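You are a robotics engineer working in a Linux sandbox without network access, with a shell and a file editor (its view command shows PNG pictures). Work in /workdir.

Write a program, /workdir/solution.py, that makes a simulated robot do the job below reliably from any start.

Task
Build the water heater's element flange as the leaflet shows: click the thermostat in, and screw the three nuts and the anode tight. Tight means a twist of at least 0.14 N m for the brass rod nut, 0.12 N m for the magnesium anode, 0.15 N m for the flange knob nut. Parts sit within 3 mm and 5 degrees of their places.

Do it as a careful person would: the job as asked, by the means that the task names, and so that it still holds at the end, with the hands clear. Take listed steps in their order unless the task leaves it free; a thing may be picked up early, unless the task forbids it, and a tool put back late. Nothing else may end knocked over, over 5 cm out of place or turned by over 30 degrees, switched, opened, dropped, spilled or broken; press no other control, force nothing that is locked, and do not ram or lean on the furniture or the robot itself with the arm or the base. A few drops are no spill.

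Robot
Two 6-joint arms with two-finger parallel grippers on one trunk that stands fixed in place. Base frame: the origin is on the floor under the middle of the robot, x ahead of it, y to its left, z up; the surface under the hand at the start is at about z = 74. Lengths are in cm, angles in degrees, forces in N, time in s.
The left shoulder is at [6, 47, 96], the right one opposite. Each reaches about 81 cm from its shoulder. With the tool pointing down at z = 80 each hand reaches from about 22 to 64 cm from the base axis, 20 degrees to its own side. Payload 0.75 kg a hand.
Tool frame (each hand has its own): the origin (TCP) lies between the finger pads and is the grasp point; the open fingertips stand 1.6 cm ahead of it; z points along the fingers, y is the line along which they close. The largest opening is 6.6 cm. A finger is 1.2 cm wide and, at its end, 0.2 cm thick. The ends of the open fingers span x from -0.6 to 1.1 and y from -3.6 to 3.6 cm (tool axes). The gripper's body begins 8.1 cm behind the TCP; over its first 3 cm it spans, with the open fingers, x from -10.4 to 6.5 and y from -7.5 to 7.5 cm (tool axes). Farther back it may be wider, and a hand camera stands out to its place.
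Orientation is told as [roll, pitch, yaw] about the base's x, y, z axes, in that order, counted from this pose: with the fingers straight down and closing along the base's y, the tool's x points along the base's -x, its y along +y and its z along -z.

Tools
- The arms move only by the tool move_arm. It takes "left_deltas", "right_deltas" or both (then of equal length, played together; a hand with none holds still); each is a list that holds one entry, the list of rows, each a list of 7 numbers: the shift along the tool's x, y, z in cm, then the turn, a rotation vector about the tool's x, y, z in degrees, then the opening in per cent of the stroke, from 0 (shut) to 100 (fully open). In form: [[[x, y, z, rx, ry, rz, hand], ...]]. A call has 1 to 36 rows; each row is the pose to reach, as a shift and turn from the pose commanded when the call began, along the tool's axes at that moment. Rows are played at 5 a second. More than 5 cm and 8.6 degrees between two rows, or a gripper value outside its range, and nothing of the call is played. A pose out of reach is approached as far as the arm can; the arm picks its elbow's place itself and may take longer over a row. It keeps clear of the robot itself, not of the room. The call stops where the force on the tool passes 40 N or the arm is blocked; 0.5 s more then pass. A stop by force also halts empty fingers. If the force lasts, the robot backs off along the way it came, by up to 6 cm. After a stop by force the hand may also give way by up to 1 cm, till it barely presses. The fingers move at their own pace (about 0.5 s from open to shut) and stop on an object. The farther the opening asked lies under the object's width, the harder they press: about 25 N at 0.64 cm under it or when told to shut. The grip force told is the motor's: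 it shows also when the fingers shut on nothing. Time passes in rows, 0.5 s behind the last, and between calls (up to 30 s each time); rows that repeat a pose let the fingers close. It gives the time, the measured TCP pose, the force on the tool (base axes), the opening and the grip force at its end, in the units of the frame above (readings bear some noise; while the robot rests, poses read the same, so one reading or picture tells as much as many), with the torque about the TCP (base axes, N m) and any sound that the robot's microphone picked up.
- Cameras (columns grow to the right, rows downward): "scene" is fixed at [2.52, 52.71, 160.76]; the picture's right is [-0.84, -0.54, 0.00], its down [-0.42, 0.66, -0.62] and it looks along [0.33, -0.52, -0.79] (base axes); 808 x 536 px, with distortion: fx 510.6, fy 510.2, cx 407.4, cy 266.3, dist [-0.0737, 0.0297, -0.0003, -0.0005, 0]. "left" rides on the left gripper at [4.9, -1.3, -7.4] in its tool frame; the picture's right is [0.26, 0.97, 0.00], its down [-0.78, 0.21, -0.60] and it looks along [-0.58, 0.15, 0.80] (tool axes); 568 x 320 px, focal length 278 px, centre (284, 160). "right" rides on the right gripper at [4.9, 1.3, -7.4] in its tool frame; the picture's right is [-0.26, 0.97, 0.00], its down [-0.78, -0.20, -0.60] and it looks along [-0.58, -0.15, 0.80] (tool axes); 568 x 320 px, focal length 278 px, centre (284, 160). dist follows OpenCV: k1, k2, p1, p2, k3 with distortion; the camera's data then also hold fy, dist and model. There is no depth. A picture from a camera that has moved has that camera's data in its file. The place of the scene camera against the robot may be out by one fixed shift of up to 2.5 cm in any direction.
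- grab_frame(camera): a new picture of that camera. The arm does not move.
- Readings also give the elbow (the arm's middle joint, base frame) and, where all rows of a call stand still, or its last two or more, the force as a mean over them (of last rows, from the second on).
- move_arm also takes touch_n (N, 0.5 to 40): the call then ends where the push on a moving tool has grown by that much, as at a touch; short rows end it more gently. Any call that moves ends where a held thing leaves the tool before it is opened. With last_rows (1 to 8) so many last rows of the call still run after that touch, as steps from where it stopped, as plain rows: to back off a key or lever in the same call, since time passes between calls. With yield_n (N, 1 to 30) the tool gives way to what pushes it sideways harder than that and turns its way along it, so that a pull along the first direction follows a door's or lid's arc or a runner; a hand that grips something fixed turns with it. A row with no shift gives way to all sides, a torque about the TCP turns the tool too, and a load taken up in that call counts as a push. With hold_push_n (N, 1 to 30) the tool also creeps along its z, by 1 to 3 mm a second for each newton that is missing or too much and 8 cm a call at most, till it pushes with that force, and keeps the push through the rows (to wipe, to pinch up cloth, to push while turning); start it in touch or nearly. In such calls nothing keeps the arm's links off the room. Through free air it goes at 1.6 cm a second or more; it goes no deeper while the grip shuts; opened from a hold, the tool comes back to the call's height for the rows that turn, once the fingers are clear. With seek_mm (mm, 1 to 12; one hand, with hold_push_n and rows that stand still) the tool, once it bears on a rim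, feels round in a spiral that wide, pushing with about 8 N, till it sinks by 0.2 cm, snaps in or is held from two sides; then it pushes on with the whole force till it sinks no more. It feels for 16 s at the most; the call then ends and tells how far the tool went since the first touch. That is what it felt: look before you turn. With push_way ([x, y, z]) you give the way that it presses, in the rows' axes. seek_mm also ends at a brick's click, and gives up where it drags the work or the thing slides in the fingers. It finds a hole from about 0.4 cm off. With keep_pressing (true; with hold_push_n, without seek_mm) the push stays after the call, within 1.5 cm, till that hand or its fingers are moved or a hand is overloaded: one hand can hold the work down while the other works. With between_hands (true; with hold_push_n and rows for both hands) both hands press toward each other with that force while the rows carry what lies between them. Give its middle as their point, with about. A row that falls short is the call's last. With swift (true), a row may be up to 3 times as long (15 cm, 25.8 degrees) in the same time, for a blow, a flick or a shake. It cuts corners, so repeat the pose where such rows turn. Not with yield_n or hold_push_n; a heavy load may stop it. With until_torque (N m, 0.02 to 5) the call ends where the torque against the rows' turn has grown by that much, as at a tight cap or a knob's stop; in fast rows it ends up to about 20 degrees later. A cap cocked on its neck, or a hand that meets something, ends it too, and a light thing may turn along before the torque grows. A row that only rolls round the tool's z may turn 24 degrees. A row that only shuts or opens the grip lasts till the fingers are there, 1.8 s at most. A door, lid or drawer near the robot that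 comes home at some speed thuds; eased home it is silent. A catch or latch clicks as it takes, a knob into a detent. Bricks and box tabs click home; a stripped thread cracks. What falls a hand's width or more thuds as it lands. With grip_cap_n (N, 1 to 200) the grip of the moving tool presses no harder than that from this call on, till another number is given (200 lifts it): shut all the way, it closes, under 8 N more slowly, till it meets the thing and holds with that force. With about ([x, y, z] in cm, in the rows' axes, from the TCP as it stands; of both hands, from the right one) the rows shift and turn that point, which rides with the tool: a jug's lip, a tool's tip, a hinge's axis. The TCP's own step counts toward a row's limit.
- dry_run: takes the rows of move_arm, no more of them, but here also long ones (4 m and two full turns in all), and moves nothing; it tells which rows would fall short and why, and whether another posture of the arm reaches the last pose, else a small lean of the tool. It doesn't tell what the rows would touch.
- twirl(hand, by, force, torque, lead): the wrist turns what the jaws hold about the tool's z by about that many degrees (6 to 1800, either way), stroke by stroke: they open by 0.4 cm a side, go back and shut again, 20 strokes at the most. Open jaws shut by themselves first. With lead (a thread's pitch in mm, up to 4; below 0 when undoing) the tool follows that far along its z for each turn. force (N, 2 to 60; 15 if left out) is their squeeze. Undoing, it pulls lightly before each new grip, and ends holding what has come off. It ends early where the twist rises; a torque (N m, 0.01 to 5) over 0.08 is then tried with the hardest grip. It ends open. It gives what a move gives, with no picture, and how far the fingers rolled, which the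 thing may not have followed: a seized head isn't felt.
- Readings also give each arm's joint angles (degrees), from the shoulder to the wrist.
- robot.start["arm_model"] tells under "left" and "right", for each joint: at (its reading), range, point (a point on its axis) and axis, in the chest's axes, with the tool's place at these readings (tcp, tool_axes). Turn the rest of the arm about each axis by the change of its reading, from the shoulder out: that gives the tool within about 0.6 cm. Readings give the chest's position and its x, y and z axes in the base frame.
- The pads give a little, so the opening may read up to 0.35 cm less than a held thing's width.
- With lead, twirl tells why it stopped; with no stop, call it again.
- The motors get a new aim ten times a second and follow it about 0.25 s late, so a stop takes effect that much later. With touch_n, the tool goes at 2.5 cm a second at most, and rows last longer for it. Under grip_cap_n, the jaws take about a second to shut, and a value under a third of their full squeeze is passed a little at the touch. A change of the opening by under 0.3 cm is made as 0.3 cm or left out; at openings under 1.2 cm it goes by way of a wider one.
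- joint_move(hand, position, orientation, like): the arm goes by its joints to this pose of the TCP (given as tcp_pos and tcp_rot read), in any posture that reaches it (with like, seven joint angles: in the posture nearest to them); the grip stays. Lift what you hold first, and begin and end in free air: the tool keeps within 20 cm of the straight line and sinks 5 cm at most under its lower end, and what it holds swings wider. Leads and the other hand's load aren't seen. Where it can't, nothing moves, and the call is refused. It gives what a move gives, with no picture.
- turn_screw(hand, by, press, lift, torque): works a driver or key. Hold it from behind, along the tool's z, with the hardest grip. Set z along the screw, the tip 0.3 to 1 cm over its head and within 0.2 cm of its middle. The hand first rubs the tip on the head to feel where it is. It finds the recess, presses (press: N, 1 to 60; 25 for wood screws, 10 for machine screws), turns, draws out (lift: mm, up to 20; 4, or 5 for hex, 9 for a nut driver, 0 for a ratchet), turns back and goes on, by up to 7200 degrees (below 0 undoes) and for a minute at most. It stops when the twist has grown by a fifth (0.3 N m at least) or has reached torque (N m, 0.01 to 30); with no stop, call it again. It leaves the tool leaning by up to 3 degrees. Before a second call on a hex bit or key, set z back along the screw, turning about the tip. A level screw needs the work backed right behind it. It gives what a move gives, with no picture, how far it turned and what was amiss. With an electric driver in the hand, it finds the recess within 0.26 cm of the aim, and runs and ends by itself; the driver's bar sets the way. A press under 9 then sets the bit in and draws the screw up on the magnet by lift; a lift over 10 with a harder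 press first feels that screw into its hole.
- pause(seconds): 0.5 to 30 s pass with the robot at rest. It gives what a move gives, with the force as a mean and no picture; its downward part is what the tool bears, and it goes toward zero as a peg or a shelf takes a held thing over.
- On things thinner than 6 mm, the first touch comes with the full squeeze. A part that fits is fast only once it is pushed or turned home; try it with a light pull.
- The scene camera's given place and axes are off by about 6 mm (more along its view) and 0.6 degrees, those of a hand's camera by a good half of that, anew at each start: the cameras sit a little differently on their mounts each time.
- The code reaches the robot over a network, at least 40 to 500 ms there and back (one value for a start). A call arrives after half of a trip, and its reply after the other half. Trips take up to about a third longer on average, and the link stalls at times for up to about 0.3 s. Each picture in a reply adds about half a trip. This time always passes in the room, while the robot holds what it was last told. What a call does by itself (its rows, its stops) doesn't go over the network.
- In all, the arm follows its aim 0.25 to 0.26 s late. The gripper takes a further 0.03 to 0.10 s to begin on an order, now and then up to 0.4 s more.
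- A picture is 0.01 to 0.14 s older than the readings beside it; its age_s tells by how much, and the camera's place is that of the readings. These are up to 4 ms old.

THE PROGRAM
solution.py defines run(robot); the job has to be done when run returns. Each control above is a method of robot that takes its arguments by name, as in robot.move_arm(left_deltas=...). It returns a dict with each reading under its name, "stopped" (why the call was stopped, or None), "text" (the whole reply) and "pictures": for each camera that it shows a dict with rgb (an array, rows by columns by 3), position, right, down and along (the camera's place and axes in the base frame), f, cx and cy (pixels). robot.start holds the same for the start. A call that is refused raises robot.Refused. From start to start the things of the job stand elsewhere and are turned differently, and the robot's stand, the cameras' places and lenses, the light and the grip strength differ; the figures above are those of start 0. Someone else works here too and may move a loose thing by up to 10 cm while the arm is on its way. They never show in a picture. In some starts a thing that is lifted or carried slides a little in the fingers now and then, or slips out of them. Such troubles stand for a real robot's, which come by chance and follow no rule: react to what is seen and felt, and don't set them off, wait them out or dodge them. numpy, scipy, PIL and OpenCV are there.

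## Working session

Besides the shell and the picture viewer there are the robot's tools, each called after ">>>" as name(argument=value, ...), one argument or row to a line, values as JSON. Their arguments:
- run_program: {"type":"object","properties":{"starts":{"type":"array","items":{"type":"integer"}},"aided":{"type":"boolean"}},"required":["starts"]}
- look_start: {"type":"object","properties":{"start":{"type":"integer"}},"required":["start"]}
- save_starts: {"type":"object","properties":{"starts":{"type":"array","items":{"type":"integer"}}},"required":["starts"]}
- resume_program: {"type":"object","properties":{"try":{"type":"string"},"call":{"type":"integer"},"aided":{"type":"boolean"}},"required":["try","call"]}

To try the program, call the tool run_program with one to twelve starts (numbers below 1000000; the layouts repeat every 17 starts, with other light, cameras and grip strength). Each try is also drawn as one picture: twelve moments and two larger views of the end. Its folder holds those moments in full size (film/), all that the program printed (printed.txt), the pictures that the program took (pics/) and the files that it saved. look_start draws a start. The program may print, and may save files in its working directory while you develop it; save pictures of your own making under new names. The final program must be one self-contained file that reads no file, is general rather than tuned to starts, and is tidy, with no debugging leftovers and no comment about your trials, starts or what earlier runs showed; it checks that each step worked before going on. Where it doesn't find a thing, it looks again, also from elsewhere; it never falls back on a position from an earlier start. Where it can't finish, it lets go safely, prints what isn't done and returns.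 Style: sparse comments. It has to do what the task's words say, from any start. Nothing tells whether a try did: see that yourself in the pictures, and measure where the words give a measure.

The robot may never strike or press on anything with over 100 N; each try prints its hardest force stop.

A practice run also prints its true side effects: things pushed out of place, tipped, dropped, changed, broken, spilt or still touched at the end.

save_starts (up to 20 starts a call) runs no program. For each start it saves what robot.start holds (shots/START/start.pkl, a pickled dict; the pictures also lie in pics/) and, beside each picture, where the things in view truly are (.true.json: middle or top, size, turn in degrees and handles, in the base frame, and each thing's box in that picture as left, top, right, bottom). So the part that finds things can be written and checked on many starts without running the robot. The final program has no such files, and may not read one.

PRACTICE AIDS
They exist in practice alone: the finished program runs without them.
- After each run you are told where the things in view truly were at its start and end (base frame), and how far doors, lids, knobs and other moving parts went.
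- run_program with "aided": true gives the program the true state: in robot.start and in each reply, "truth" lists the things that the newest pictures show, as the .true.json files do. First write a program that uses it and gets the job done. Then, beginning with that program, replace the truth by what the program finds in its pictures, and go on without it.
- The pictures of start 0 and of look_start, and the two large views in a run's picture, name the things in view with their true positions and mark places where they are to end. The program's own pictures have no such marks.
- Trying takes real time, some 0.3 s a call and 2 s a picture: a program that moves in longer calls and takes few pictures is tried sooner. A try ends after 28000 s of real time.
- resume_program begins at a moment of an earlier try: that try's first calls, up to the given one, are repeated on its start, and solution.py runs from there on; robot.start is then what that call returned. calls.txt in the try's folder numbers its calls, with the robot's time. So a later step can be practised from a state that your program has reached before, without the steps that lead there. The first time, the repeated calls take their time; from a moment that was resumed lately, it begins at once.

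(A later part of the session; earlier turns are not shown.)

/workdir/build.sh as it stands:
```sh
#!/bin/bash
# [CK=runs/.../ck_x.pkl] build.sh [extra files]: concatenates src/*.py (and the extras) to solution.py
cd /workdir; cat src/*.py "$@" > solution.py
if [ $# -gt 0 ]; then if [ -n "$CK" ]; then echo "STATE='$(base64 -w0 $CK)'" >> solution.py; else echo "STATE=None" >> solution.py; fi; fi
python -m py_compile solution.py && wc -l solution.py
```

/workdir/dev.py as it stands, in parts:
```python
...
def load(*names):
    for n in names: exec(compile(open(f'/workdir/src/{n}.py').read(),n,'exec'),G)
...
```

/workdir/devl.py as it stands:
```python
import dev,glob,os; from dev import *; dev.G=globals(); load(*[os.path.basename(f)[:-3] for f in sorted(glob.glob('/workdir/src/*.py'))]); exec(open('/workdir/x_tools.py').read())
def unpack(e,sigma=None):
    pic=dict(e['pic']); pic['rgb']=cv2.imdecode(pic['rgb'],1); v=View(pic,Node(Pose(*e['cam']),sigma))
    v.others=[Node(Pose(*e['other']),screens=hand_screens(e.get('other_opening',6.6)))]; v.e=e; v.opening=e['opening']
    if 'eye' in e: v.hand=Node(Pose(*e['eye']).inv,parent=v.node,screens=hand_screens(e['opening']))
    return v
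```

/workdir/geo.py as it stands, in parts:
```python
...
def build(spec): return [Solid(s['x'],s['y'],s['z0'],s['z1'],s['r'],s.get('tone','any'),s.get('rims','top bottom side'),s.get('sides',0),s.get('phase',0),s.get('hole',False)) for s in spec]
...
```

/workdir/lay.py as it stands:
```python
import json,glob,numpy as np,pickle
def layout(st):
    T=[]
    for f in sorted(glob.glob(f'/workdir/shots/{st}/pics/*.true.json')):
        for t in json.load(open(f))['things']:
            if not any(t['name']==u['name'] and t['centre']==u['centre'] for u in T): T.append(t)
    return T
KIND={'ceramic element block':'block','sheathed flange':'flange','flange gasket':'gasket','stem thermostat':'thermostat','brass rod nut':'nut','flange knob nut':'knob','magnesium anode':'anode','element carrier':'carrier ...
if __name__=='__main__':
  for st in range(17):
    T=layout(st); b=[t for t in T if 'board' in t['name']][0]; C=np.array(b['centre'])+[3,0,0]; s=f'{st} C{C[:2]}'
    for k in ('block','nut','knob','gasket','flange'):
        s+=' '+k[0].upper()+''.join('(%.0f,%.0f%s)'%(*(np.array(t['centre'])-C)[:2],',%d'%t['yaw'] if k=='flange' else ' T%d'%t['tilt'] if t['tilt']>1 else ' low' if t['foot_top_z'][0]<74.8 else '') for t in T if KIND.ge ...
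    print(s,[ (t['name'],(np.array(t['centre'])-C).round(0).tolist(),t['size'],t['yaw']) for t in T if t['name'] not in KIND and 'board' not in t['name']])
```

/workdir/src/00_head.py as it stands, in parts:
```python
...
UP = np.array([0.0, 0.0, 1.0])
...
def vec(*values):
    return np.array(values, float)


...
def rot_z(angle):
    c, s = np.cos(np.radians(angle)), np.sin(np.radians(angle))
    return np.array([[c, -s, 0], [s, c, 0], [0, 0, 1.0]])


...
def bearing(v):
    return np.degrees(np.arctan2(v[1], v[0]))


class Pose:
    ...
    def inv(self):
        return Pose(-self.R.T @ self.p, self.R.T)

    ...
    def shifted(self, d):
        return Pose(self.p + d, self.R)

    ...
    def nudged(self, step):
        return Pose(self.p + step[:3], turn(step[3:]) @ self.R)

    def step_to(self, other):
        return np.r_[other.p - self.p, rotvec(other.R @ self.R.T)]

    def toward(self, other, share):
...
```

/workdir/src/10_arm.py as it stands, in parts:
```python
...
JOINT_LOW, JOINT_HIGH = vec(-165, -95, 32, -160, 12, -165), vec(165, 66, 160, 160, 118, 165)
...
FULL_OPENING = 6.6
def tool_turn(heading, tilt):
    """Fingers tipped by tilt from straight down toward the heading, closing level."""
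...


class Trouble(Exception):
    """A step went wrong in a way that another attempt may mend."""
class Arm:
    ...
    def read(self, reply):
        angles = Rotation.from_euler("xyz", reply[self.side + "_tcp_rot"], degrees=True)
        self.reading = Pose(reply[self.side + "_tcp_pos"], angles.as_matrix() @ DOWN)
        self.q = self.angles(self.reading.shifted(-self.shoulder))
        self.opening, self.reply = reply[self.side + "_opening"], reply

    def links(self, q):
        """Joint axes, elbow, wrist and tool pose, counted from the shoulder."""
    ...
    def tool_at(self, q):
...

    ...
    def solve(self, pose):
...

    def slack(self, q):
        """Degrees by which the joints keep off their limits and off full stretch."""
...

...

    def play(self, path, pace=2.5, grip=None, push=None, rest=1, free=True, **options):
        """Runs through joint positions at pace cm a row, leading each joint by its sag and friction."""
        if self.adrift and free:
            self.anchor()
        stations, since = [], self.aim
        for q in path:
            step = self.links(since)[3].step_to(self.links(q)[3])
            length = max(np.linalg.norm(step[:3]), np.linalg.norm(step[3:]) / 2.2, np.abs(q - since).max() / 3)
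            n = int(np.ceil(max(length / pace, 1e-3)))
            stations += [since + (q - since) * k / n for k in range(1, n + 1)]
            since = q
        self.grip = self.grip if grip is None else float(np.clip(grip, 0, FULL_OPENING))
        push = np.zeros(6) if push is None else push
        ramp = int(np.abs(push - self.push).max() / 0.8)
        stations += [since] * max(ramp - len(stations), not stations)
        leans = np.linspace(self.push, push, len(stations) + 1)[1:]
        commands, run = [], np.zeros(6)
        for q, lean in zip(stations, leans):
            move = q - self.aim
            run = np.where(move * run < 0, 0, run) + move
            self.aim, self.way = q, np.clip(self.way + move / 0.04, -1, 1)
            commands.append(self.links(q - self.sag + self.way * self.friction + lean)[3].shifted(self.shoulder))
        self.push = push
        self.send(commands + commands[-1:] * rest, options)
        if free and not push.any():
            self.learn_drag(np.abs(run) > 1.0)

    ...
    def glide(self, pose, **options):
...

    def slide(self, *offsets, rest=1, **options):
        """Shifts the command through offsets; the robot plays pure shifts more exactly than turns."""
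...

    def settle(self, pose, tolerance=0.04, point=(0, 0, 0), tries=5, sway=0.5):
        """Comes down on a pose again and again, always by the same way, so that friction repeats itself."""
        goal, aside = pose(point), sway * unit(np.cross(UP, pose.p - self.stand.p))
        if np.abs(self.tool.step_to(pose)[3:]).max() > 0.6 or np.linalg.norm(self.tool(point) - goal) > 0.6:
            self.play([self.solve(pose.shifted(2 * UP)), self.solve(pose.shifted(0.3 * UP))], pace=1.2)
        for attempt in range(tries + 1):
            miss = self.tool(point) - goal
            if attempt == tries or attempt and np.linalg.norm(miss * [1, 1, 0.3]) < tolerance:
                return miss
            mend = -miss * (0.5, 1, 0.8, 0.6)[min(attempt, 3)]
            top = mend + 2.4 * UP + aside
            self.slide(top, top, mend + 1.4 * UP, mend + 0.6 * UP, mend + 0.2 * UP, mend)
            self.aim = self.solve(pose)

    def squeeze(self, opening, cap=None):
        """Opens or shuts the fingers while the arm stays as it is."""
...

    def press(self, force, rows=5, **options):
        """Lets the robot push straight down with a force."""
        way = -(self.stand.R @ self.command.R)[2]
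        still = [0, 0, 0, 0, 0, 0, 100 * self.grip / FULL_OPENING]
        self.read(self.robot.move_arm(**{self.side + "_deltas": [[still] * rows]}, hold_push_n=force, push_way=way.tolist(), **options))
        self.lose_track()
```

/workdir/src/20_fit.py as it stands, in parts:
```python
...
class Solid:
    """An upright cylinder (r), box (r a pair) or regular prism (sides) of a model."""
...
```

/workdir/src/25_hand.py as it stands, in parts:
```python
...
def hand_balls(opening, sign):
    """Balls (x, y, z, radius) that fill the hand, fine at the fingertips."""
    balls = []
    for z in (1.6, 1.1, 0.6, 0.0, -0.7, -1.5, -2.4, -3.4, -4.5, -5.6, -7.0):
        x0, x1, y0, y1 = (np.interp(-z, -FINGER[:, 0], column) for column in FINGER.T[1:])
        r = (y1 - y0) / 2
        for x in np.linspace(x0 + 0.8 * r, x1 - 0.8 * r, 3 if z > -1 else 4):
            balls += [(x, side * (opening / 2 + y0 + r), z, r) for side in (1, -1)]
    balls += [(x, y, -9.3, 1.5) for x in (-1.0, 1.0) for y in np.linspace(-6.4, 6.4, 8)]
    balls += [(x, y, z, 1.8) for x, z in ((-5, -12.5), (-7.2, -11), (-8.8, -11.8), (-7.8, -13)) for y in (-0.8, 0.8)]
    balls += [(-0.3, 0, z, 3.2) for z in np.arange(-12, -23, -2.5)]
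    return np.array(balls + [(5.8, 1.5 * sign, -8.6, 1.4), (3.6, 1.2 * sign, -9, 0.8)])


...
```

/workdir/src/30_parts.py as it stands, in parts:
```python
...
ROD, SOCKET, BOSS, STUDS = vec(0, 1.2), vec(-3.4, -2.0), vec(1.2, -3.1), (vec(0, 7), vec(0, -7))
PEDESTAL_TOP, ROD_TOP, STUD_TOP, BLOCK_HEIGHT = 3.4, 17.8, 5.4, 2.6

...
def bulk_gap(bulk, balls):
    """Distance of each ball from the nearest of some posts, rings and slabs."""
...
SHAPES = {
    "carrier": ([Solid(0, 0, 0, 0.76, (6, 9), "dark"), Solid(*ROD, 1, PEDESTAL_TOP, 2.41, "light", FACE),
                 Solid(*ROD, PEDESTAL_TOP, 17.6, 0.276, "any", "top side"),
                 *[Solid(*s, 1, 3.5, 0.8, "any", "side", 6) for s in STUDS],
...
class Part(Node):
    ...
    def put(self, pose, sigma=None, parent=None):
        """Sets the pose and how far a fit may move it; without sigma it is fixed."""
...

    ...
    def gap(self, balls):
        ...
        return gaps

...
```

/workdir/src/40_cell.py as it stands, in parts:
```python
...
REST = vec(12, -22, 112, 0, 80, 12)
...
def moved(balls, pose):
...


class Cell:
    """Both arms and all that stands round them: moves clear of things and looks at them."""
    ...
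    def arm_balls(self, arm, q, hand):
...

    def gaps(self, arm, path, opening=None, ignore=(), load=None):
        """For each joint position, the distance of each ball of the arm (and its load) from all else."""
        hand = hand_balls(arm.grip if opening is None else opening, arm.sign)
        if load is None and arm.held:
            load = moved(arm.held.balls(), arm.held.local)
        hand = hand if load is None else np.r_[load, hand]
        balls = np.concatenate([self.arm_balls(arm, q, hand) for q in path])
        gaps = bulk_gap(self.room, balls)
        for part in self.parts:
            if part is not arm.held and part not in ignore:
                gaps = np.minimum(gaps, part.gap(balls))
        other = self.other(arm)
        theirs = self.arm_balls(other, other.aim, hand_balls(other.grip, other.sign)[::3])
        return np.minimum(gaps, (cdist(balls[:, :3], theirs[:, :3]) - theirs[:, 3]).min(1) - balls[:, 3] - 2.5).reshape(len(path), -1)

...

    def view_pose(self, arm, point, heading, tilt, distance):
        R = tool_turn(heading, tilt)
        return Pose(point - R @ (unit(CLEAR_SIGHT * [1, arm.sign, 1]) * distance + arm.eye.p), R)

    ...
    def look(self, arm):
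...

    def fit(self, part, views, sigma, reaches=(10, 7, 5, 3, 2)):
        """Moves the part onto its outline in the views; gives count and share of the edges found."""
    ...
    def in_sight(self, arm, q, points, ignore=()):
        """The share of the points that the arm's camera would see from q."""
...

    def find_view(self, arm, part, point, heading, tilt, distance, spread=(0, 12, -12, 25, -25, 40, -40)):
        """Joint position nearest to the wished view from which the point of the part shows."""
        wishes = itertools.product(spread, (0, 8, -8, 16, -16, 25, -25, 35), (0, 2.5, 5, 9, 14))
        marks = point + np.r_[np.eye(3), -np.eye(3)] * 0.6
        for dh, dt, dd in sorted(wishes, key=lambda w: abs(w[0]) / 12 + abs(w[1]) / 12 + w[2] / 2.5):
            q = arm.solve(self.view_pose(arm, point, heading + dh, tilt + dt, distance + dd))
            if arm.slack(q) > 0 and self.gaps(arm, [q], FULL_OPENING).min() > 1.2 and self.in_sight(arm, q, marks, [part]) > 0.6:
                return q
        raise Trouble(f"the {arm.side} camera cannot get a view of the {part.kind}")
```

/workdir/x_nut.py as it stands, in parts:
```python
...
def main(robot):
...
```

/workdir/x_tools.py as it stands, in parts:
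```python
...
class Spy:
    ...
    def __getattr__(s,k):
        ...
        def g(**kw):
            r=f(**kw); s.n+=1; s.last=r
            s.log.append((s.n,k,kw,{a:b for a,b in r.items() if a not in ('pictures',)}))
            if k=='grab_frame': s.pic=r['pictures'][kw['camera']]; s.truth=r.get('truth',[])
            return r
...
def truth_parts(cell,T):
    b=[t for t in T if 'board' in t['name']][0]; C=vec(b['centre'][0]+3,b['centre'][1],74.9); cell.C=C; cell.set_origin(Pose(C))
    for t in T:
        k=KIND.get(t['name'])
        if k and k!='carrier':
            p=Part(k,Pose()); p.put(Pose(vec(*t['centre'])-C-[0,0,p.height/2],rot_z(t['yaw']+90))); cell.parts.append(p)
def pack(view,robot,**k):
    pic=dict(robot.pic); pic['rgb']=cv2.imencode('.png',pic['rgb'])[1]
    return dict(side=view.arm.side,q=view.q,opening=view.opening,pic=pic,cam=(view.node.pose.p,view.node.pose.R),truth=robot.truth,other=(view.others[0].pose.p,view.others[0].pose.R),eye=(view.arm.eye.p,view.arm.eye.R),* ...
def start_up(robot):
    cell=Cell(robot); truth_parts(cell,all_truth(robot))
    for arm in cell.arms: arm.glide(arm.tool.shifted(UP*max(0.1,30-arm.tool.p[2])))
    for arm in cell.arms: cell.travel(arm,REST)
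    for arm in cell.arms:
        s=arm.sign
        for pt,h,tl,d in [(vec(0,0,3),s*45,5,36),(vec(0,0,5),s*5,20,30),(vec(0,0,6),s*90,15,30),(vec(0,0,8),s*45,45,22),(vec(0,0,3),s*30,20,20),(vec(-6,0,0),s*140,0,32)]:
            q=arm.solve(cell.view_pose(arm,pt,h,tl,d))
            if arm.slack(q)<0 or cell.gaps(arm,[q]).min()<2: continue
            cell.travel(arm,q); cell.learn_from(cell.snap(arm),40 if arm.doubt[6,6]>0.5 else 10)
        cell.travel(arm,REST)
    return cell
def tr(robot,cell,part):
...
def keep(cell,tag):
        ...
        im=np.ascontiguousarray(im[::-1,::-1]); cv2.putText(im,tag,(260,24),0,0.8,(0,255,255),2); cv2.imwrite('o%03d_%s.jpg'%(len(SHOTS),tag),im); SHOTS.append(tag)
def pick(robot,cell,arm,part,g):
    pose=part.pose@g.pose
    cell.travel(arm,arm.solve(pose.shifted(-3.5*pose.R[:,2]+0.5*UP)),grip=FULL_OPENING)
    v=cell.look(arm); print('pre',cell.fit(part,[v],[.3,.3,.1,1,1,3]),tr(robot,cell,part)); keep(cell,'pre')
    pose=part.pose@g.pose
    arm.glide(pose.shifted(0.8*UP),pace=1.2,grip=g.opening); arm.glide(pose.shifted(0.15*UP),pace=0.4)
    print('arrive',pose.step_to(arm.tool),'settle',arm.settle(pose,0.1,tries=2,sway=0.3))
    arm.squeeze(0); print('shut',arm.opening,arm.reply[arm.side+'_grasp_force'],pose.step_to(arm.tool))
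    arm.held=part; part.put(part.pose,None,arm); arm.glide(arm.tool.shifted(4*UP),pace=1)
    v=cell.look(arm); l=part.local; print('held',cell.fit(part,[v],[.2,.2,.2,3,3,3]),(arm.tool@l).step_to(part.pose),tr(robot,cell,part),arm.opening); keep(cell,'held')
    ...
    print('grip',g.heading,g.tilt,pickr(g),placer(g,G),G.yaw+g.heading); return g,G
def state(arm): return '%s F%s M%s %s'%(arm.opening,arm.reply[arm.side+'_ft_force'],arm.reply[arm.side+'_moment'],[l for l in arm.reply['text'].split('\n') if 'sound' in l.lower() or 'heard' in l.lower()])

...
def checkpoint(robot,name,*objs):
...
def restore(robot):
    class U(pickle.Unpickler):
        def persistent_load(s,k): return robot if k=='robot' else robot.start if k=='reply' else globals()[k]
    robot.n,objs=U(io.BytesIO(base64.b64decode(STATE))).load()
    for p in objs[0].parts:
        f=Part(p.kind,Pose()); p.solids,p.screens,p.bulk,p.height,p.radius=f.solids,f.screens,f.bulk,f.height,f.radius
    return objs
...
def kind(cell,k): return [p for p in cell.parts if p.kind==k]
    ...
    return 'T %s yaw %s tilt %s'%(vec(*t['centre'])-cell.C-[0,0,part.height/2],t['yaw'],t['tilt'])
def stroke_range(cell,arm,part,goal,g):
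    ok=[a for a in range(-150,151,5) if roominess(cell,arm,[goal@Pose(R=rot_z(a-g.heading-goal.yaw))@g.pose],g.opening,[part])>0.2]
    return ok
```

View /workdir/runs/015_start0/film.png

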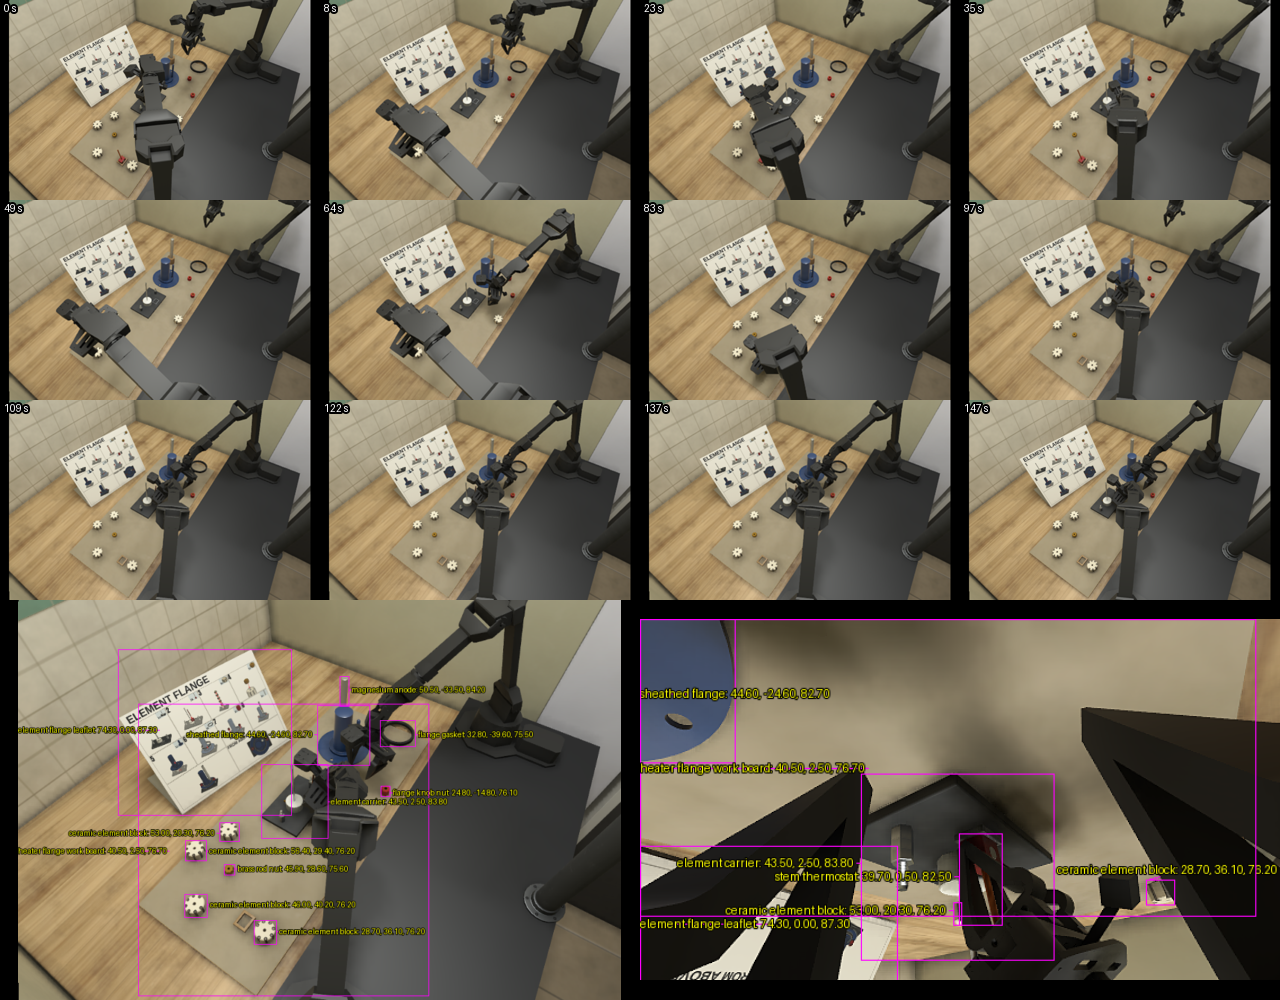

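```bash
cd /workdir
python - <<'E'
s=open('src/25_hand.py').read()
s=s.replace("""    balls += [(x, y, z, 1.8) for x, z in ((-5, -12.5), (-7.2, -11), (-8.8, -11.8), (-7.8, -13)) for y in (-0.8, 0.8)]
""","""    balls += [(x, y, z, 1.4) for x, z in ((-3, -10.5), (-5, -10), (-7, -9.5), (-9.1, -9.5), (-9, -12), (-6, -13)) for y in (-1.1, 1.1)]
""")
open('src/25_hand.py','w').write(s)
s=open('src/30_parts.py').read()
s=s.replace("PEDESTAL_TOP, ROD_TOP, STUD_TOP, BLOCK_HEIGHT = 3.4, 17.8, 5.4, 2.6","PEDESTAL_TOP, ROD_TOP, SHOULDER_TOP, STUD_TOP, BLOCK_HEIGHT = 3.6, 17.8, 3.5, 5.4, 2.6")
s=s.replace("Solid(*ROD, 1, PEDESTAL_TOP, 2.41","Solid(*ROD, 1, 3.4, 2.41").replace("Solid(*ROD, PEDESTAL_TOP, 17.6","Solid(*ROD, 3.6, 17.6")
open('src/30_parts.py','w').write(s)

s=open('src/40_cell.py').read()
a=s.index("    def gaps("); b=s.index("    def view_pose")
s=s[:a]+'''    def gaps(self, arm, path, opening=None, ignore=(), loaded=True):
        """For each joint position, the distance of each ball of the arm (and its load) from the things."""
        hand = hand_balls(arm.grip if opening is None else opening, arm.sign)
        if loaded and arm.held:
            hand = np.r_[moved(arm.held.balls(), arm.held.local), hand]
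        balls = np.concatenate([self.arm_balls(arm, q, hand) for q in path])
        gaps = bulk_gap(self.room, balls)
        for part in self.parts:
            if part is not arm.held and part not in ignore:
                gaps = np.minimum(gaps, part.gap(balls))
        return gaps.reshape(len(path), -1)

    def apart(self, arm, path, theirs=None):
        """For each joint position, the distance from the other arm at all of its positions."""
        other = self.other(arm)
        hand, their_hand = hand_balls(FULL_OPENING, arm.sign)[::2], hand_balls(FULL_OPENING, other.sign)[::2]
        mine = np.concatenate([self.arm_balls(arm, q, hand) for q in path])
        theirs = np.concatenate([self.arm_balls(other, q, their_hand) for q in theirs or [other.aim]])
        return ((cdist(mine[:, :3], theirs[:, :3]) - theirs[:, 3]).min(1) - mine[:, 3]).reshape(len(path), -1).min(1) - 2

    def leg_gap(self, arm, a, b):
        """The least gap on the way from a to b, beyond the gap that its ends allow."""
        n = int(np.abs(b - a).max() / 2.2) + 3
        path = np.linspace(a, b, n)
        gaps = np.c_[self.gaps(arm, path), self.apart(arm, path)]
        ends = np.minimum(gaps[0] + 0.3 * np.arange(n)[:, None], gaps[-1] + 0.3 * np.arange(n)[::-1, None])
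        return (gaps - np.minimum(0.8 * ends - 0.1, 2.0)).min()

    def route(self, arm, goal):
        """Corners of a way to a joint position, over or round whatever is there."""
        def detours(q):
            tool = arm.tool_at(q)
            poses = [tool.shifted(h * UP - back * tool.R[:, 2]) for h, back in ((5, 0), (2, 6), (12, 0), (12, 7), (22, 2), (24, 9))]
            found = [np.clip(arm.solve(pose), JOINT_LOW, JOINT_HIGH) for pose in poses]
            return [q] + [v for v in found if np.abs(v - q).max() < 75 and self.gaps(arm, [v]).min() > 1.5]

        if self.leg_gap(arm, arm.aim, goal) >= 0:
            return [goal]
        outs = [v for v in detours(arm.aim) if self.leg_gap(arm, arm.aim, v) >= 0]
        ins = [v for v in detours(goal) if self.leg_gap(arm, v, goal) >= 0]
        middles = [[], *[[v] for v in (REST, (REST + goal) / 2 - [0, 15, 0, 0, 0, 0], REST + [35, 0, -20, 0, 10, 0])]]
        routes = [[arm.aim, a, *m, b, goal] for a in outs for b in ins for m in middles[:1 if arm.held else 4]]
        routes.sort(key=lambda r: np.linalg.norm(np.diff(r, axis=0) * [1, 1, 1, 0.3, 0.3, 0.2], axis=1).sum())
        for route in routes:
            if all(self.leg_gap(arm, a, b) >= 0 for a, b in zip(route[1:-2], route[2:-1])):
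                return [q for a, b in zip(route[:-2], route[1:-1]) if np.abs(b - a).max() > 0.01 for q in (b, b)] + [goal]

    def make_way(self, arm, path):
        other = self.other(arm)
        if not other.held and self.apart(arm, path).min() < 1.5:
            self.travel(other, REST)

    def travel(self, arm, goal, grip=None):
        other = self.other(arm)
        if goal is not REST:
            self.make_way(arm, [goal])
        route = self.route(arm, goal)
        if route is None and goal is not REST and not other.held:
            self.travel(other, REST)
            route = self.route(arm, goal)
        if route is None:
            raise Trouble(f"no free way for the {arm.side} arm")
        if np.abs(goal - arm.aim).max() > 0.01:
            arm.play(route, pace=2.5 if arm.held else 3.5)
        if grip not in (None, arm.grip):
            arm.squeeze(grip)

'''+s[b:]
a=s.index("    def find_view")
s=s[:a]+'''    def find_view(self, arm, part, point, heading, tilt, distance, theirs=None):
        """Joint position nearest to the wished view from which the point of the part shows."""
        wishes = itertools.product((0, 12, -12, 25, -25, 40, -40, 60, -60), (0, 8, -8, 16, -16, 25, -25, 35), (0, 2.5, 5, 9, 14))
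        marks = point + np.r_[np.eye(3), -np.eye(3)] * 0.6
        for dh, dt, dd in sorted(wishes, key=lambda w: abs(w[0]) / 12 + abs(w[1]) / 12 + w[2] / 2.5):
            q = arm.solve(self.view_pose(arm, point, heading + dh, tilt + dt, distance + dd))
            if (arm.slack(q) > 0 and self.gaps(arm, [q], FULL_OPENING).min() > 1.5
                    and (not theirs or self.apart(arm, [q], theirs)[0] > 1.6) and self.in_sight(arm, q, marks, [part]) > 0.6):
                return q
        raise Trouble(f"the {arm.side} camera cannot get a view of the {part.kind}")
'''
open('src/40_cell.py','w').write(s)

s=open('src/10_arm.py').read()
s=s.replace("""    def press(self, force, rows=5, **options):""","""    def press(self, force, rows=5, **options):""")
s=s.replace("""        self.opening, self.reply = reply[self.side + "_opening"], reply
""","""        self.opening, self.reply = reply[self.side + "_opening"], reply
        self.twist, self.heard = reply[self.side + "_moment"][2], " ".join(reply.get("heard") or [])
""")
open('src/10_arm.py','w').write(s)
E
python - <<'E'
import pickle
L=pickle.load(open('/workdir/runs/016_start0/log.pkl','rb'))
for e in L[48:49]: print({k:v for k,v in e[3].items() if k not in ('truth','text')})
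E
```

```text
{'stopped': 'stopped in row 5 (left hand): it sank and bears again, or is held from two sides; the commanded pose is now the measured one', 't': 129.9, 'left_tcp_pos': [40.13, -0.8, 79.44], 'left_tcp_rot': [1.0, -36.3, -3.8], 'left_ft_force': [-0.5, 0.5, 2.0], 'left_mean force': [-0.67, 0.22, 8.91], 'left_moment': [-0.02, 0.03, -0.03], 'left_opening': 2.5, 'left_grasp_force': 25.2, 'left_joint angles': [64.8, 49.4, 0.0, 71.6, -43.7, 49.6, 87.7], 'left_elbow': [17.41, 22.9, 111.02], 'right_tcp_pos': [33.62, -13.91, 82.29], 'right_tcp_rot': [2.6, -21.7, 67.9], 'right_ft_force': [0.3, -0.1, -0.4], 'right_mean force': [-0.28, -0.37, 1.1], 'right_moment': [0.06, -0.09, -0.04], 'right_opening': 6.59, 'right_grasp_force': 0.1, 'right_joint angles': [45.2, 19.3, 0.0, 116.4, 23.8, 27.1, -42.9], 'right_elbow': [16.99, -36.0, 122.29], "left joints allow a turn about the tool's z of": [260.0, -80.0], 'the left tool went since the first touch': [-0.07, 0.13, -0.16], 'chest position': [0.0, 0.01, 96.01], 'chest axes': [[1.0, 0.0, 0.0], [0.0, 1.0, 0.0], [0.0, 0.0, 1.0]], 'heard': 'snap', 'stopped in row 5 (left hand)': 'it sank and bears again, or is held from two sides; the commanded pose is now the measured one'}
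```

```bash
cd /workdir; sed -i 's/" ".join(reply.get("heard") or \[\])/str(reply.get("heard", ""))/' src/10_arm.py
cat > src/50_grasp.py <<'E'


# ---------------------------------------------------------------- choosing grips

PAD = vec(0.3, 0, 1.0)  # the spot of the finger that is set on a part
HEADINGS = range(-180, 180, 10)
# For each kind: its width, the heights to hold it at and the tilts of the tool, the best first.
HOLDS = {"thermostat": (2.6, [1.8], (42, 48, 54)), "block": (4.6, [1.35], (42, 35, 48, 53, 26, 15, 5)),
         "nut": (2.45, [1.15], (40, 32, 48, 55, 22, 10)), "knob": (2.55, [1.7, 2.2], (42, 34, 50, 57, 24, 10)),
         "flange": (5.3, [13.6], (52, 60, 44, 36)), "gasket": (0.95, [1.35], (42, 48, 53, 35, 25)),
         "anode": (2.1, [17.2], (40, 48, 32, 56, 24))}
KEYED = ("thermostat", "flange")


class Grip:
    """A way to hold a part: the tool's pose in the part's frame, and the part's width there."""

    def __init__(self, heading, tilt, spot, width, cost):
        R = tool_turn(heading, tilt)
        self.pose = Pose(spot - R @ PAD, R)
        self.heading, self.tilt, self.width, self.cost = heading, tilt, width, cost
        self.opening = min(FULL_OPENING, width + (1.1 if width < 1.5 else 1.5))


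def grips(part):
    """Families of grips that differ in their heading alone."""
    width, heights, tilts = HOLDS[part.kind]
    axis, asides = ROD if part.kind == "flange" else vec(0, 0), (5.12, -5.12) if part.kind == "gasket" else (0,)
    for (i, height), (j, tilt), aside in itertools.product(enumerate(heights), enumerate(tilts), asides):
        headings, widths = ((0, 90, 180, -90), (2.6, 2, 2.6, 2)) if part.kind == "thermostat" else (HEADINGS, [width] * 36)
        yield [Grip(h, tilt, rot_z(h) @ [0, aside, height] + [*axis, 0], w, 0.06 * i + 0.03 * j) for h, w in zip(headings, widths)]


def backed(tool):
    return tool.shifted(0.8 * UP - 3.5 * tool.R[:, 2])


def roominess(cell, arm, part, poses, opening):
    """About 1 where the hand has room and reach to spare at all the poses, below 0 where it has none."""
    path = np.array([arm.solve(pose) for pose in poses])
    slack = arm.slack(path)
    if slack < 0 or np.abs(np.diff(path, axis=0)).max(initial=0) > 60:
        return -1.0
    gaps = cell.gaps(arm, path, opening, [part], loaded=False)
    hand = hand_balls(opening, arm.sign)
    wanted = np.full(gaps.shape[1], 1.5)
    wanted[:len(hand)] = np.clip(0.15 + 0.11 * (np.linalg.norm(hand[:, :3] - [0, 0, 1.7], axis=1) - opening / 2), 0.25, 1.2)
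    return min((gaps / wanted).min() * 1.3 - 0.3, 0.5 + slack / 30, 1.0) - np.abs(path[0, 3::2]).sum() / 1500


def ratings(cell, arm, part, pose, family, rise):
    """How well each grip serves to lift the part from a pose or to lower it there."""
    scores = []
    for grip in family:
        tool = pose @ grip.pose
        poses = [backed(tool), tool, tool.shifted(rise / 2 * UP), tool.shifted(rise * UP)]
        scores.append(roominess(cell, arm, part, poses, grip.opening) - grip.cost)
    return np.array(scores)


class Plan:
    """The best arm and grip to take a part from one pose and lower it by rise to another."""

    def __init__(self, cell, part, start, goal, rise):
        self.score, self.part = -1.0, part
        for arm, family in itertools.product(cell.arms, grips(part)):
            if 1 - family[0].cost <= self.score:
                continue
            takes = ratings(cell, arm, part, start, family, lift_of(part))
            if takes.max() <= self.score:
                continue
            puts = ratings(cell, arm, part, goal, family, rise)
            i = j = np.minimum(takes, puts).argmax()
            if part.kind not in KEYED:
                i, j = takes.argmax(), puts.argmax()
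            if min(takes[i], puts[j]) > self.score:
                self.score, self.arm, self.grip = min(takes[i], puts[j]), arm, family[i]
                self.goal = goal @ Pose(R=rot_z(family[j].heading - family[i].heading))


def lift_of(part):
    return 6.5 if part.kind == "anode" else 3.0
E
cat > src/60_steps.py <<'E'


# ---------------------------------------------------------------- handling parts

def pick(cell, plan):
    arm, part, grip = plan.arm, plan.part, plan.grip
    cell.travel(arm, arm.solve(backed(part.pose @ grip.pose)), grip=grip.opening)
    note("pre", cell.fit(part, [cell.look(arm)], [0.3, 0.3, 0.05, 0.5, 0.5, 1]), part)
    pose = part.pose @ grip.pose
    arm.glide(pose.shifted(0.9 * UP), pace=1.2)
    arm.come_down(pose)
    note("arrive", pose.step_to(arm.tool))
    arm.squeeze(0, 200)
    note("shut", arm.opening, pose.step_to(arm.tool))
    if abs(arm.opening + 0.1 - grip.width) > 0.4:
        arm.squeeze(grip.opening)
        arm.glide(backed(pose), pace=1)
        raise Trouble(f"the grip missed the {part.kind}")
    part.put(part.pose.shifted(pose.R[:, 1] * (pose.R[:, 1] @ (arm.tool.p - pose.p))), None, arm)
    arm.held = part
    arm.glide(arm.tool.shifted(lift_of(part) * UP), pace=0.8, free=False)
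    note("held", cell.fit(part, [cell.look(arm)], [0.2, 0.2, 0.2, 1, 1, 1]), part)


def release(plan):
    arm, part = plan.arm, plan.part
    part.put(part.pose)
    arm.held = None
    arm.relax()
    arm.squeeze(plan.grip.opening)
    arm.glide(backed(arm.tool), pace=0.8, free=False)


def line_up(cell, plan, above, mark, distance=15):
    """Holds the part at a pose, checked by its own camera and by the other hand's from the side."""
    arm, part, watcher = plan.arm, plan.part, cell.other(plan.arm)
    path = [arm.solve(pose @ part.local.inv) for pose in (above.shifted(1.5 * UP), plan.goal, plan.goal.toward(above, 0.5))]
    cell.make_way(arm, path)
    cell.travel(arm, path[0])
    heading = bearing(arm.tool.R[:, 2]) + watcher.sign * 90
    cell.travel(watcher, cell.find_view(watcher, part, above(mark), heading, 25, distance, path), grip=FULL_OPENING)
    for _ in range(3):
        arm.settle(above @ part.local.inv, 0.1, part.local.p, tries=2)
        before = part.pose
        found = cell.fit(part, [cell.look(a) for a in cell.arms], [0.25, 0.25, 0.25, 2, 2, 2])
        note("align", found, part, before.step_to(part.pose), above.step_to(part.pose))
        if np.linalg.norm((part.pose.p - above.p)[:2]) < 0.16 and np.abs(above.step_to(part.pose)[3:]).max() < 1.5:
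            break
    return watcher


def recheck(cell, plan, tag="check"):
    found = cell.fit(plan.part, [cell.look(a) for a in cell.arms], [0.25, 0.25, 0.25, 2, 2, 2])
    note(tag, found, plan.part, plan.goal.step_to(plan.part.pose))


def thread_on(cell, plan, entry, force, mark=(0, 0, 0.8), distance=15, depth=0.3):
    """Lowers the part onto the rod, stud or hole that it meets at the height entry, feeling for the fit."""
    arm, part = plan.arm, plan.part
    above = plan.goal.shifted((entry + 0.7 - plan.goal.p[2]) * UP)
    for _ in range(4):
        line_up(cell, plan, above, mark, distance)
        arm.press(force, seek_mm=3)
        note("seek", plan.goal.step_to(part.pose), arm.reply["text"].split("\n")[-4:])
        recheck(cell, plan)
        if part.pose.p[2] < entry - depth:
            return
        arm.glide(above.shifted(UP) @ part.local.inv, pace=0.6, free=False)
    raise Trouble(f"the {part.kind} does not go on")


def lower(cell, plan):
    arm, part = plan.arm, plan.part
    if part.pose.p[2] > plan.goal.p[2] + 1.2:
        arm.glide(plan.goal.shifted(0.8 * UP) @ part.local.inv, pace=0.8, free=False)
    for _ in range(3):
        if part.pose.p[2] > plan.goal.p[2] + 0.12:
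            arm.press(4, rows=8)
            note("lower", plan.goal.step_to(part.pose))


def planned(cell, part, goal, entry):
    plan = Plan(cell, part, part.pose, goal, entry + 2 - goal.p[2])
    note("plan", part.kind, round(plan.score, 2), plan.arm.side, plan.grip.heading, plan.grip.tilt, plan.goal.yaw + plan.grip.heading)
    if plan.score < 0.1:
        raise Trouble(f"no grip for the {part.kind}")
    pick(cell, plan)
    return plan


def seat(part, pose):
    part.put(pose)
    part.seated = True


def click_thermostat(cell, part):
    plan = planned(cell, part, Pose([*SOCKET, 1.0]), 1.5)
    thread_on(cell, plan, 1.5, 20)
    release(plan)
    seat(part, plan.goal)


def stack_block(cell, part, level):
    plan = planned(cell, part, Pose([*ROD, PEDESTAL_TOP + level * BLOCK_HEIGHT]), ROD_TOP)
    thread_on(cell, plan, ROD_TOP, 6)
    lower(cell, plan)
    release(plan)
    seat(part, plan.goal)
E
python - <<'E'
s=open('/workdir/src/10_arm.py').read()
s=s.replace('''    def settle(self''','''    def come_down(self, pose):
        """The last short way down, less what the arm is off by so far."""
        miss = self.tool_at(self.aim).step_to(self.tool)
        self.glide(pose.nudged(-0.7 * miss), pace=0.35)
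        high = self.tool.p[2] - pose.p[2]
        if high > 0.2:
            self.slide(-min(high, 0.5) * UP)

    def relax(self):
        """Takes back what the command lies beyond the tool, so that the fingers bear on nothing."""
        self.play([self.q], free=False, lead=0)

    def settle(self''')
s=s.replace("rest=1, free=True, **options):","rest=1, free=True, lead=1, **options):").replace("self.way * self.friction + lean","lead * self.way * self.friction + lean")
open('/workdir/src/10_arm.py','w').write(s)
s=open('/workdir/x_tools.py').read()
a=s.index('def pick('); b=s.index('def state(')
s=s[:a]+s[b:]
a=s.index('def stroke_range'); s=s[:a]
s+='''
G={}
def note(tag,*a):
    robot,cell=G['robot'],G['cell']; out=[]
    for v in a:
        if isinstance(v,Part):
            out.append(tr(robot,cell,v)); keep(cell,tag)
        elif isinstance(v,tuple): out.append('(%s)'%' '.join('%.2f'%x for x in v))
        elif isinstance(v,float): out.append('%.2f'%v)
        else: out.append(str(v))
    print('%4d %s'%(robot.t,tag),*out)
'''
s=s.replace("r=f(**kw); s.n+=1; s.last=r","r=f(**kw); s.n+=1; s.last=r; s.t=r.get('t',s.t)").replace("s.n=0;","s.n=0; s.t=0;")
s=s.replace("cell=Cell(robot); truth","cell=Cell(robot); G.update(robot=robot,cell=cell); truth").replace("    for p in objs[0].parts:","    G.update(robot=robot,cell=objs[0])\n    for p in objs[0].parts:")
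s=s.replace("""p=Part(k,Pose()); p.put(Pose(vec(*t['centre'])-C-[0,0,p.height/2],rot_z(t['yaw']+90))); cell.parts.append(p)
""","""p=Part(k,Pose()); p.put(Pose(vec(*t['centre'])-C-[0,0,p.height/2],rot_z(t['yaw']+90))); cell.parts.append(p)
            if k in ('thermostat','anode'): cell.parts.append(Part('tray' if k=='thermostat' else 'cup',Pose(p.pose.p*[1,1,0])))
""")
open('/workdir/x_tools.py','w').write(s)
E
cat > x_all.py <<'E'
def main(robot):
    cell=start_up(robot); checkpoint(robot,'up',cell)
    click_thermostat(cell,kind(cell,'thermostat')[0])
    for n,b in enumerate(sorted(kind(cell,'block'),key=lambda p:-p.pose.p[1])):
        stack_block(cell,b,n); checkpoint(robot,'b%d'%n,cell)
    nut=kind(cell,'nut')[0]
    plan=planned(cell,nut,Pose([*ROD,17.3]),ROD_TOP); thread_on(cell,plan,ROD_TOP,6); release(plan); nut.put(plan.goal)
    checkpoint(robot,'nut',cell)
E
./build.sh x_tools.py x_all.py
```

```text
1240 solution.py
```

>>> run_program(
  starts=[0],
  aided=true,
)

```text
start 0: the program ran to its end; ended at 57 s after 29 calls; force stops 0; side effects: none; picture: runs/021_start0/film.png
truly, at the start (base frame, cm): ceramic element block middle [56.4, 29.4, 76.2], turned 129.0 degrees; ceramic element block middle [23.7, 3.9, 76.2], turned -37.0 degrees; ceramic element block middle [28.7, 36.1, 76.2], turned -136.0 degrees; ceramic element block middle [53.0, 20.3, 76.2], turned 147.0 degrees; ceramic element block middle [46.0, 40.2, 76.2], turned 49.0 degrees; sheathed flange middle [45.5, -19.0, 82.7], turned -90.0 degrees; flange gasket middle [32.8, -39.6, 75.5], turned -108.0 degrees; stem thermostat middle [34.5, 36.5, 81.1], turned -90.0 degrees; brass rod nut middle [45.9, 28.6, 75.6], turned 14.0 degrees; flange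 knob nut middle [24.8, -14.8, 76.1], turned 125.0 degrees; flange knob nut middle [32.5, -25.7, 76.1], turned -97.0 degrees; magnesium anode middle [50.5, -33.5, 84.2], turned -90.0 degrees; element carrier middle [43.5, 2.5, 83.8], turned -90.0 degrees; heater flange work board middle [40.5, 2.5, 76.7], turned -90.0 degrees
truly, at the end (base frame, cm): ceramic element block middle [23.7, 3.9, 76.2], turned -37.0 degrees; ceramic element block middle [46.0, 40.2, 76.2], turned 49.0 degrees; sheathed flange middle [45.5, -19.0, 82.7], turned -90.0 degrees; flange gasket middle [32.8, -39.6, 75.5], turned -108.0 degrees; flange knob nut middle [24.8, -14.8, 76.1], turned 125.0 degrees; flange knob nut middle [32.5, -25.7, 76.1], turned -97.0 degrees; magnesium anode middle [50.5, -33.5, 84.2], turned -90.0 degrees
CHECKPOINT up call 29
Traceback (most recent call last):
  File "solution.py", line 1210, in run
    try: main(robot)
         ~~~~^^^^^^^
  File "solution.py", line 1234, in main
    click_thermostat(cell,kind(cell,'thermostat')[0])
    ~~~~~~~~~~~~~~~~^^^^^^^^^^^^^^^^^^^^^^^^^^^^^^^^^
  File "solution.py", line 1120, in click_thermostat
    plan = planned(cell, part, Pose([*SOCKET, 1.0]), 1.5)
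  File "solution.py", line 1107, in planned
    note("plan", part.kind, round(plan.score, 2), plan.arm.side, plan.grip.heading, plan.grip.tilt, plan.goal.yaw + plan.grip.heading)
                                                  ^^^^^^^^
AttributeError: 'Plan' object has no attribute 'arm'
```

```bash
cd /workdir; cut -c1-230 runs/021_start0/printed.txt | head -50
```

```text
CHECKPOINT up call 29
Traceback (most recent call last):
  File "solution.py", line 1210, in run
    try: main(robot)
         ~~~~^^^^^^^
  File "solution.py", line 1234, in main
    click_thermostat(cell,kind(cell,'thermostat')[0])
    ~~~~~~~~~~~~~~~~^^^^^^^^^^^^^^^^^^^^^^^^^^^^^^^^^
  File "solution.py", line 1120, in click_thermostat
    plan = planned(cell, part, Pose([*SOCKET, 1.0]), 1.5)
  File "solution.py", line 1107, in planned
    note("plan", part.kind, round(plan.score, 2), plan.arm.side, plan.grip.heading, plan.grip.tilt, plan.goal.yaw + plan.grip.heading)
                                                  ^^^^^^^^
AttributeError: 'Plan' object has no attribute 'arm'
```

```bash
cd /workdir; cat dev.py | head -40; cat > off.py <<'E'
from devl import *
import lay,sys,time
class Fake:
    class Refused(Exception): pass
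    def __init__(s,st): s.start=pickle.load(open(f'/workdir/shots/{st}/start.pkl','rb')); s.t=0; s.truth=[]
def cell_of(st):
    r=Fake(st); cell=Cell(r); truth_parts(cell,lay.layout(st))
    for a in cell.arms: a.aim=a.q=REST
    return cell
def why(cell,arm,part,tool,opening):
    q=arm.solve(tool); hand=hand_balls(opening,arm.sign); balls=cell.arm_balls(arm,q,hand); out=[]
    for name,g in [('room',bulk_gap(cell.room,balls))]+[(p.kind,p.gap(balls)) for p in cell.parts if p is not part]:
        if g.min()<1.2: k=g.argmin(); out.append((name,round(g.min(),2),hand[k,:3].round(1).tolist() if k<len(hand) else 'arm'))
    return q.round(0),round(arm.slack(q)),out
E
cat > t4.py <<'E'
from off import *
cell=cell_of(0); th=kind(cell,'thermostat')[0]; arm=cell.arms[0]; goal=Pose([*SOCKET,1.0])
for fam in grips(th):
    for g in fam:
        print(g.heading,g.tilt,why(cell,arm,th,th.pose@g.pose,g.opening),why(cell,arm,th,goal@g.pose,g.opening))
    print(ratings(cell,arm,th,th.pose,fam,3),ratings(cell,arm,th,goal,fam,2.5))
E
python t4.py
```

```text
import pickle,glob,time,sys,json
def load(*names):
    for n in names: exec(compile(open(f'/workdir/src/{n}.py').read(),n,'exec'),G)
def overlay(edges,scale=2,flip=True,crop=None,label=''):
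    import cv2,numpy as np
    v=edges.view; im=cv2.resize(v.rgb[:,:,::-1],None,fx=scale,fy=scale,interpolation=cv2.INTER_CUBIC)
    for i,u in enumerate(edges.pixels):
        ok=hasattr(edges,'offset') and abs(edges.offset[i])<1.1 and edges.strength[i]>0.3
        q=(u+0.5)*scale-0.5
        cv2.circle(im,(int(q[0]*16),int(q[1]*16)),int(0.9*16),(0,255,0) if ok else (255,0,255),-1,cv2.LINE_AA,4)
    if crop is not None: im=im[crop[1]*scale:crop[3]*scale,crop[0]*scale:crop[2]*scale]
    if flip: im=im[::-1,::-1]
    im=np.ascontiguousarray(im); cv2.putText(im,label,(4,16),0,0.55,(0,255,255),1)
    return im
def sheet(ims,cols,name='/workdir/tmp/a.png'):
    import cv2,numpy as np
    h=max(i.shape[0] for i in ims); w=max(i.shape[1] for i in ims)
    ims=[cv2.copyMakeBorder(i,0,h-i.shape[0],0,w-i.shape[1],0) for i in ims]
    while len(ims)%cols: ims.append(ims[0]*0)
    cv2.imwrite(name,np.vstack([np.hstack(ims[i:i+cols]) for i in range(0,len(ims),cols)]))
0 42 (array([  36.,   19.,  156., -141.,   38.,  176.]), -11, [('room', np.float64(0.9), [0.7, 2.2, 1.6]), ('block', np.float64(1.12), [1.5, -3.4, -3.4]), ('tray', np.float64(0.27), [0.7, 2.2, 1.6])]) (array([ 66.,  49.,  77., -54.,  49., 102.]), 17, [('carrier', np.float64(0.29), [-0.1, 2.2, 1.6])])
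90 42 (array([ 40.,  33., 114., -34.,  67., 154.]), 11, [('room', np.float64(0.9), [0.7, 1.9, 1.6]), ('block', np.float64(0.69), [0.1, 2.5, -0.7]), ('tray', np.float64(0.27), [0.7, -1.9, 1.6])]) (array([ 61.,  81.,  11., -23., 124., 144.]), -21, [('carrier', np.float64(0.2), [-1.0, -6.4, -9.3])])
180 42 (array([  14.,   40.,   99.,    9.,   82., -171.]), -6, [('room', np.float64(0.9), [0.7, 2.2, 1.6]), ('tray', np.float64(0.27), [0.7, -2.2, 1.6])]) (array([  44.,   81.,   11.,   31.,  117., -129.]), -21, [('carrier', np.float64(-2.3), [-0.3, 0.0, -12.0])])
-90 42 (array([  -7.,   25.,  134.,   64.,   48., -152.]), 13, [('room', np.float64(0.9), [0.7, -1.9, 1.6]), ('block', np.float64(0.9), [0.1, -2.5, -0.7]), ('tray', np.float64(0.27), [0.7, -1.9, 1.6])]) (array([ 44.,  44.,  89.,  64.,  33., -97.]), 21, [('carrier', np.float64(-1.15), [-0.5, 3.2, -4.5])])
[-1.    0.75 -1.    0.79] [ 0.9  -1.   -1.   -2.47]
0 48 (array([  39.,   24.,  158., -142.,   49., -178.]), -13, [('room', np.float64(0.91), [0.7, 2.2, 1.6]), ('block', np.float64(0.73), [1.5, -3.4, -3.4]), ('tray', np.float64(0.28), [0.7, 2.2, 1.6])]) (array([ 68.,  50.,  79., -63.,  51., 111.]), 16, [('carrier', np.float64(0.28), [-0.1, 2.2, 1.6])])
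90 48 (array([ 42.,  37., 111., -35.,  72., 156.]), 9, [('room', np.float64(0.91), [0.7, 1.9, 1.6]), ('block', np.float64(0.67), [0.1, 2.5, -0.7]), ('tray', np.float64(0.28), [0.7, -1.9, 1.6])]) (array([ 61.,  82.,  11., -27., 128., 142.]), -21, [('carrier', np.float64(0.39), [-1.0, -6.4, -9.3])])
180 48 (array([  13.,   44.,   94.,   10.,   89., -171.]), -6, [('room', np.float64(0.91), [0.7, 2.2, 1.6]), ('block', np.float64(0.09), [5.8, -1.5, -8.6]), ('tray', np.float64(0.28), [0.7, -2.2, 1.6])]) (array([  43.,   82.,   11.,   36.,  120., -128.]), -21, [('carrier', np.float64(-1.56), [-0.3, 0.0, -12.0])])
-90 48 (array([ -10.,   29.,  133.,   66.,   53., -158.]), 7, [('room', np.float64(0.91), [0.7, 1.9, 1.6]), ('block', np.float64(0.91), [0.1, -2.5, -0.7]), ('tray', np.float64(0.28), [0.7, -1.9, 1.6])]) (array([  42.,   44.,   91.,   79.,   34., -113.]), 22, [('carrier', np.float64(-1.18), [-1.9, 3.4, -5.6])])
[-1.03  0.65 -1.03  0.57] [ 0.86 -1.03 -1.03 -2.7 ]
0 54 (array([  42.,   30.,  158., -142.,   61., -173.]), -8, [('room', np.float64(0.94), [0.7, 2.2, 1.6]), ('block', np.float64(0.38), [1.5, -3.4, -3.4]), ('tray', np.float64(0.3), [0.7, -2.2, 1.6])]) (array([ 70.,  51.,  80., -71.,  53., 119.]), 15, [('carrier', np.float64(0.28), [-0.1, 2.2, 1.6])])
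90 54 (array([ 44.,  41., 108., -37.,  78., 158.]), 7, [('room', np.float64(0.94), [0.7, 1.9, 1.6]), ('block', np.float64(0.66), [0.1, 2.5, -0.7]), ('tray', np.float64(0.3), [0.7, 1.9, 1.6])]) (array([ 62.,  83.,  11., -31., 132., 141.]), -21, [('carrier', np.float64(0.74), [-1.0, -6.4, -9.3])])
180 54 (array([  13.,   48.,   90.,   11.,   95., -171.]), -6, [('room', np.float64(0.94), [0.7, -2.2, 1.6]), ('block', np.float64(-1.06), [5.8, -1.5, -8.6]), ('tray', np.float64(0.3), [0.7, -2.2, 1.6])]) (array([  42.,   84.,   11.,   41.,  123., -127.]), -21, [('carrier', np.float64(-0.88), [-0.3, 0.0, -12.0])])
-90 54 (array([ -12.,   32.,  132.,   68.,   59., -162.]), 3, [('room', np.float64(0.94), [0.7, -1.9, 1.6]), ('block', np.float64(0.94), [0.1, -2.5, -0.7]), ('tray', np.float64(0.3), [0.7, -1.9, 1.6])]) (array([  41.,   45.,   94.,   91.,   38., -126.]), 21, [('carrier', np.float64(-1.11), [-1.6, 3.2, -4.5])])
[-1.06  0.56 -1.06  0.39] [ 0.81 -1.06 -1.06 -3.4 ]
```

```bash
cd /workdir; cat > x_body.py <<'E'
def main(robot):
    cell,=restore(robot); arm,obs=cell.arms; log=[]
    R=tool_turn(-70,42); fw=rot_z(-70)[:,0]
    def at(f,z): return Pose(vec(*ROD,z)-fw*f,R)
    cell.travel(arm,arm.solve(at(0,22)))
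    for h,d in ((20,24),(60,28)):
        cell.travel(obs,cell.find_view(obs,cell.carrier,at(0,22)([-3,0,-8]),h,60,d,[arm.aim])); v=cell.look(obs); log.append(pack(v,robot))
    pickle.dump(log,open('views.pkl','wb'))
    cell.travel(obs,REST)
    for f in (-2.5,-1.2,0,1.2,2.4):
        arm.glide(at(f,13),pace=1); arm.glide(at(f,12 if f<-2 else 9.5),pace=1)
        for k in range(14):
            arm.slide(-0.4*UP); miss=arm.tool.p[2]-arm.tool_at(arm.aim).p[2]
            if miss>0.75 or arm.tool.p[2]<4.3: break
        print(f,arm.tool.p,round(miss,2),arm.tool.inv([*ROD,ROD_TOP]),state(arm))
        arm.glide(at(f,13),pace=1,free=False)
E
CK=runs/021_start0/ck_up.pkl ./build.sh x_tools.py x_body.py
```

```text
1248 solution.py
```

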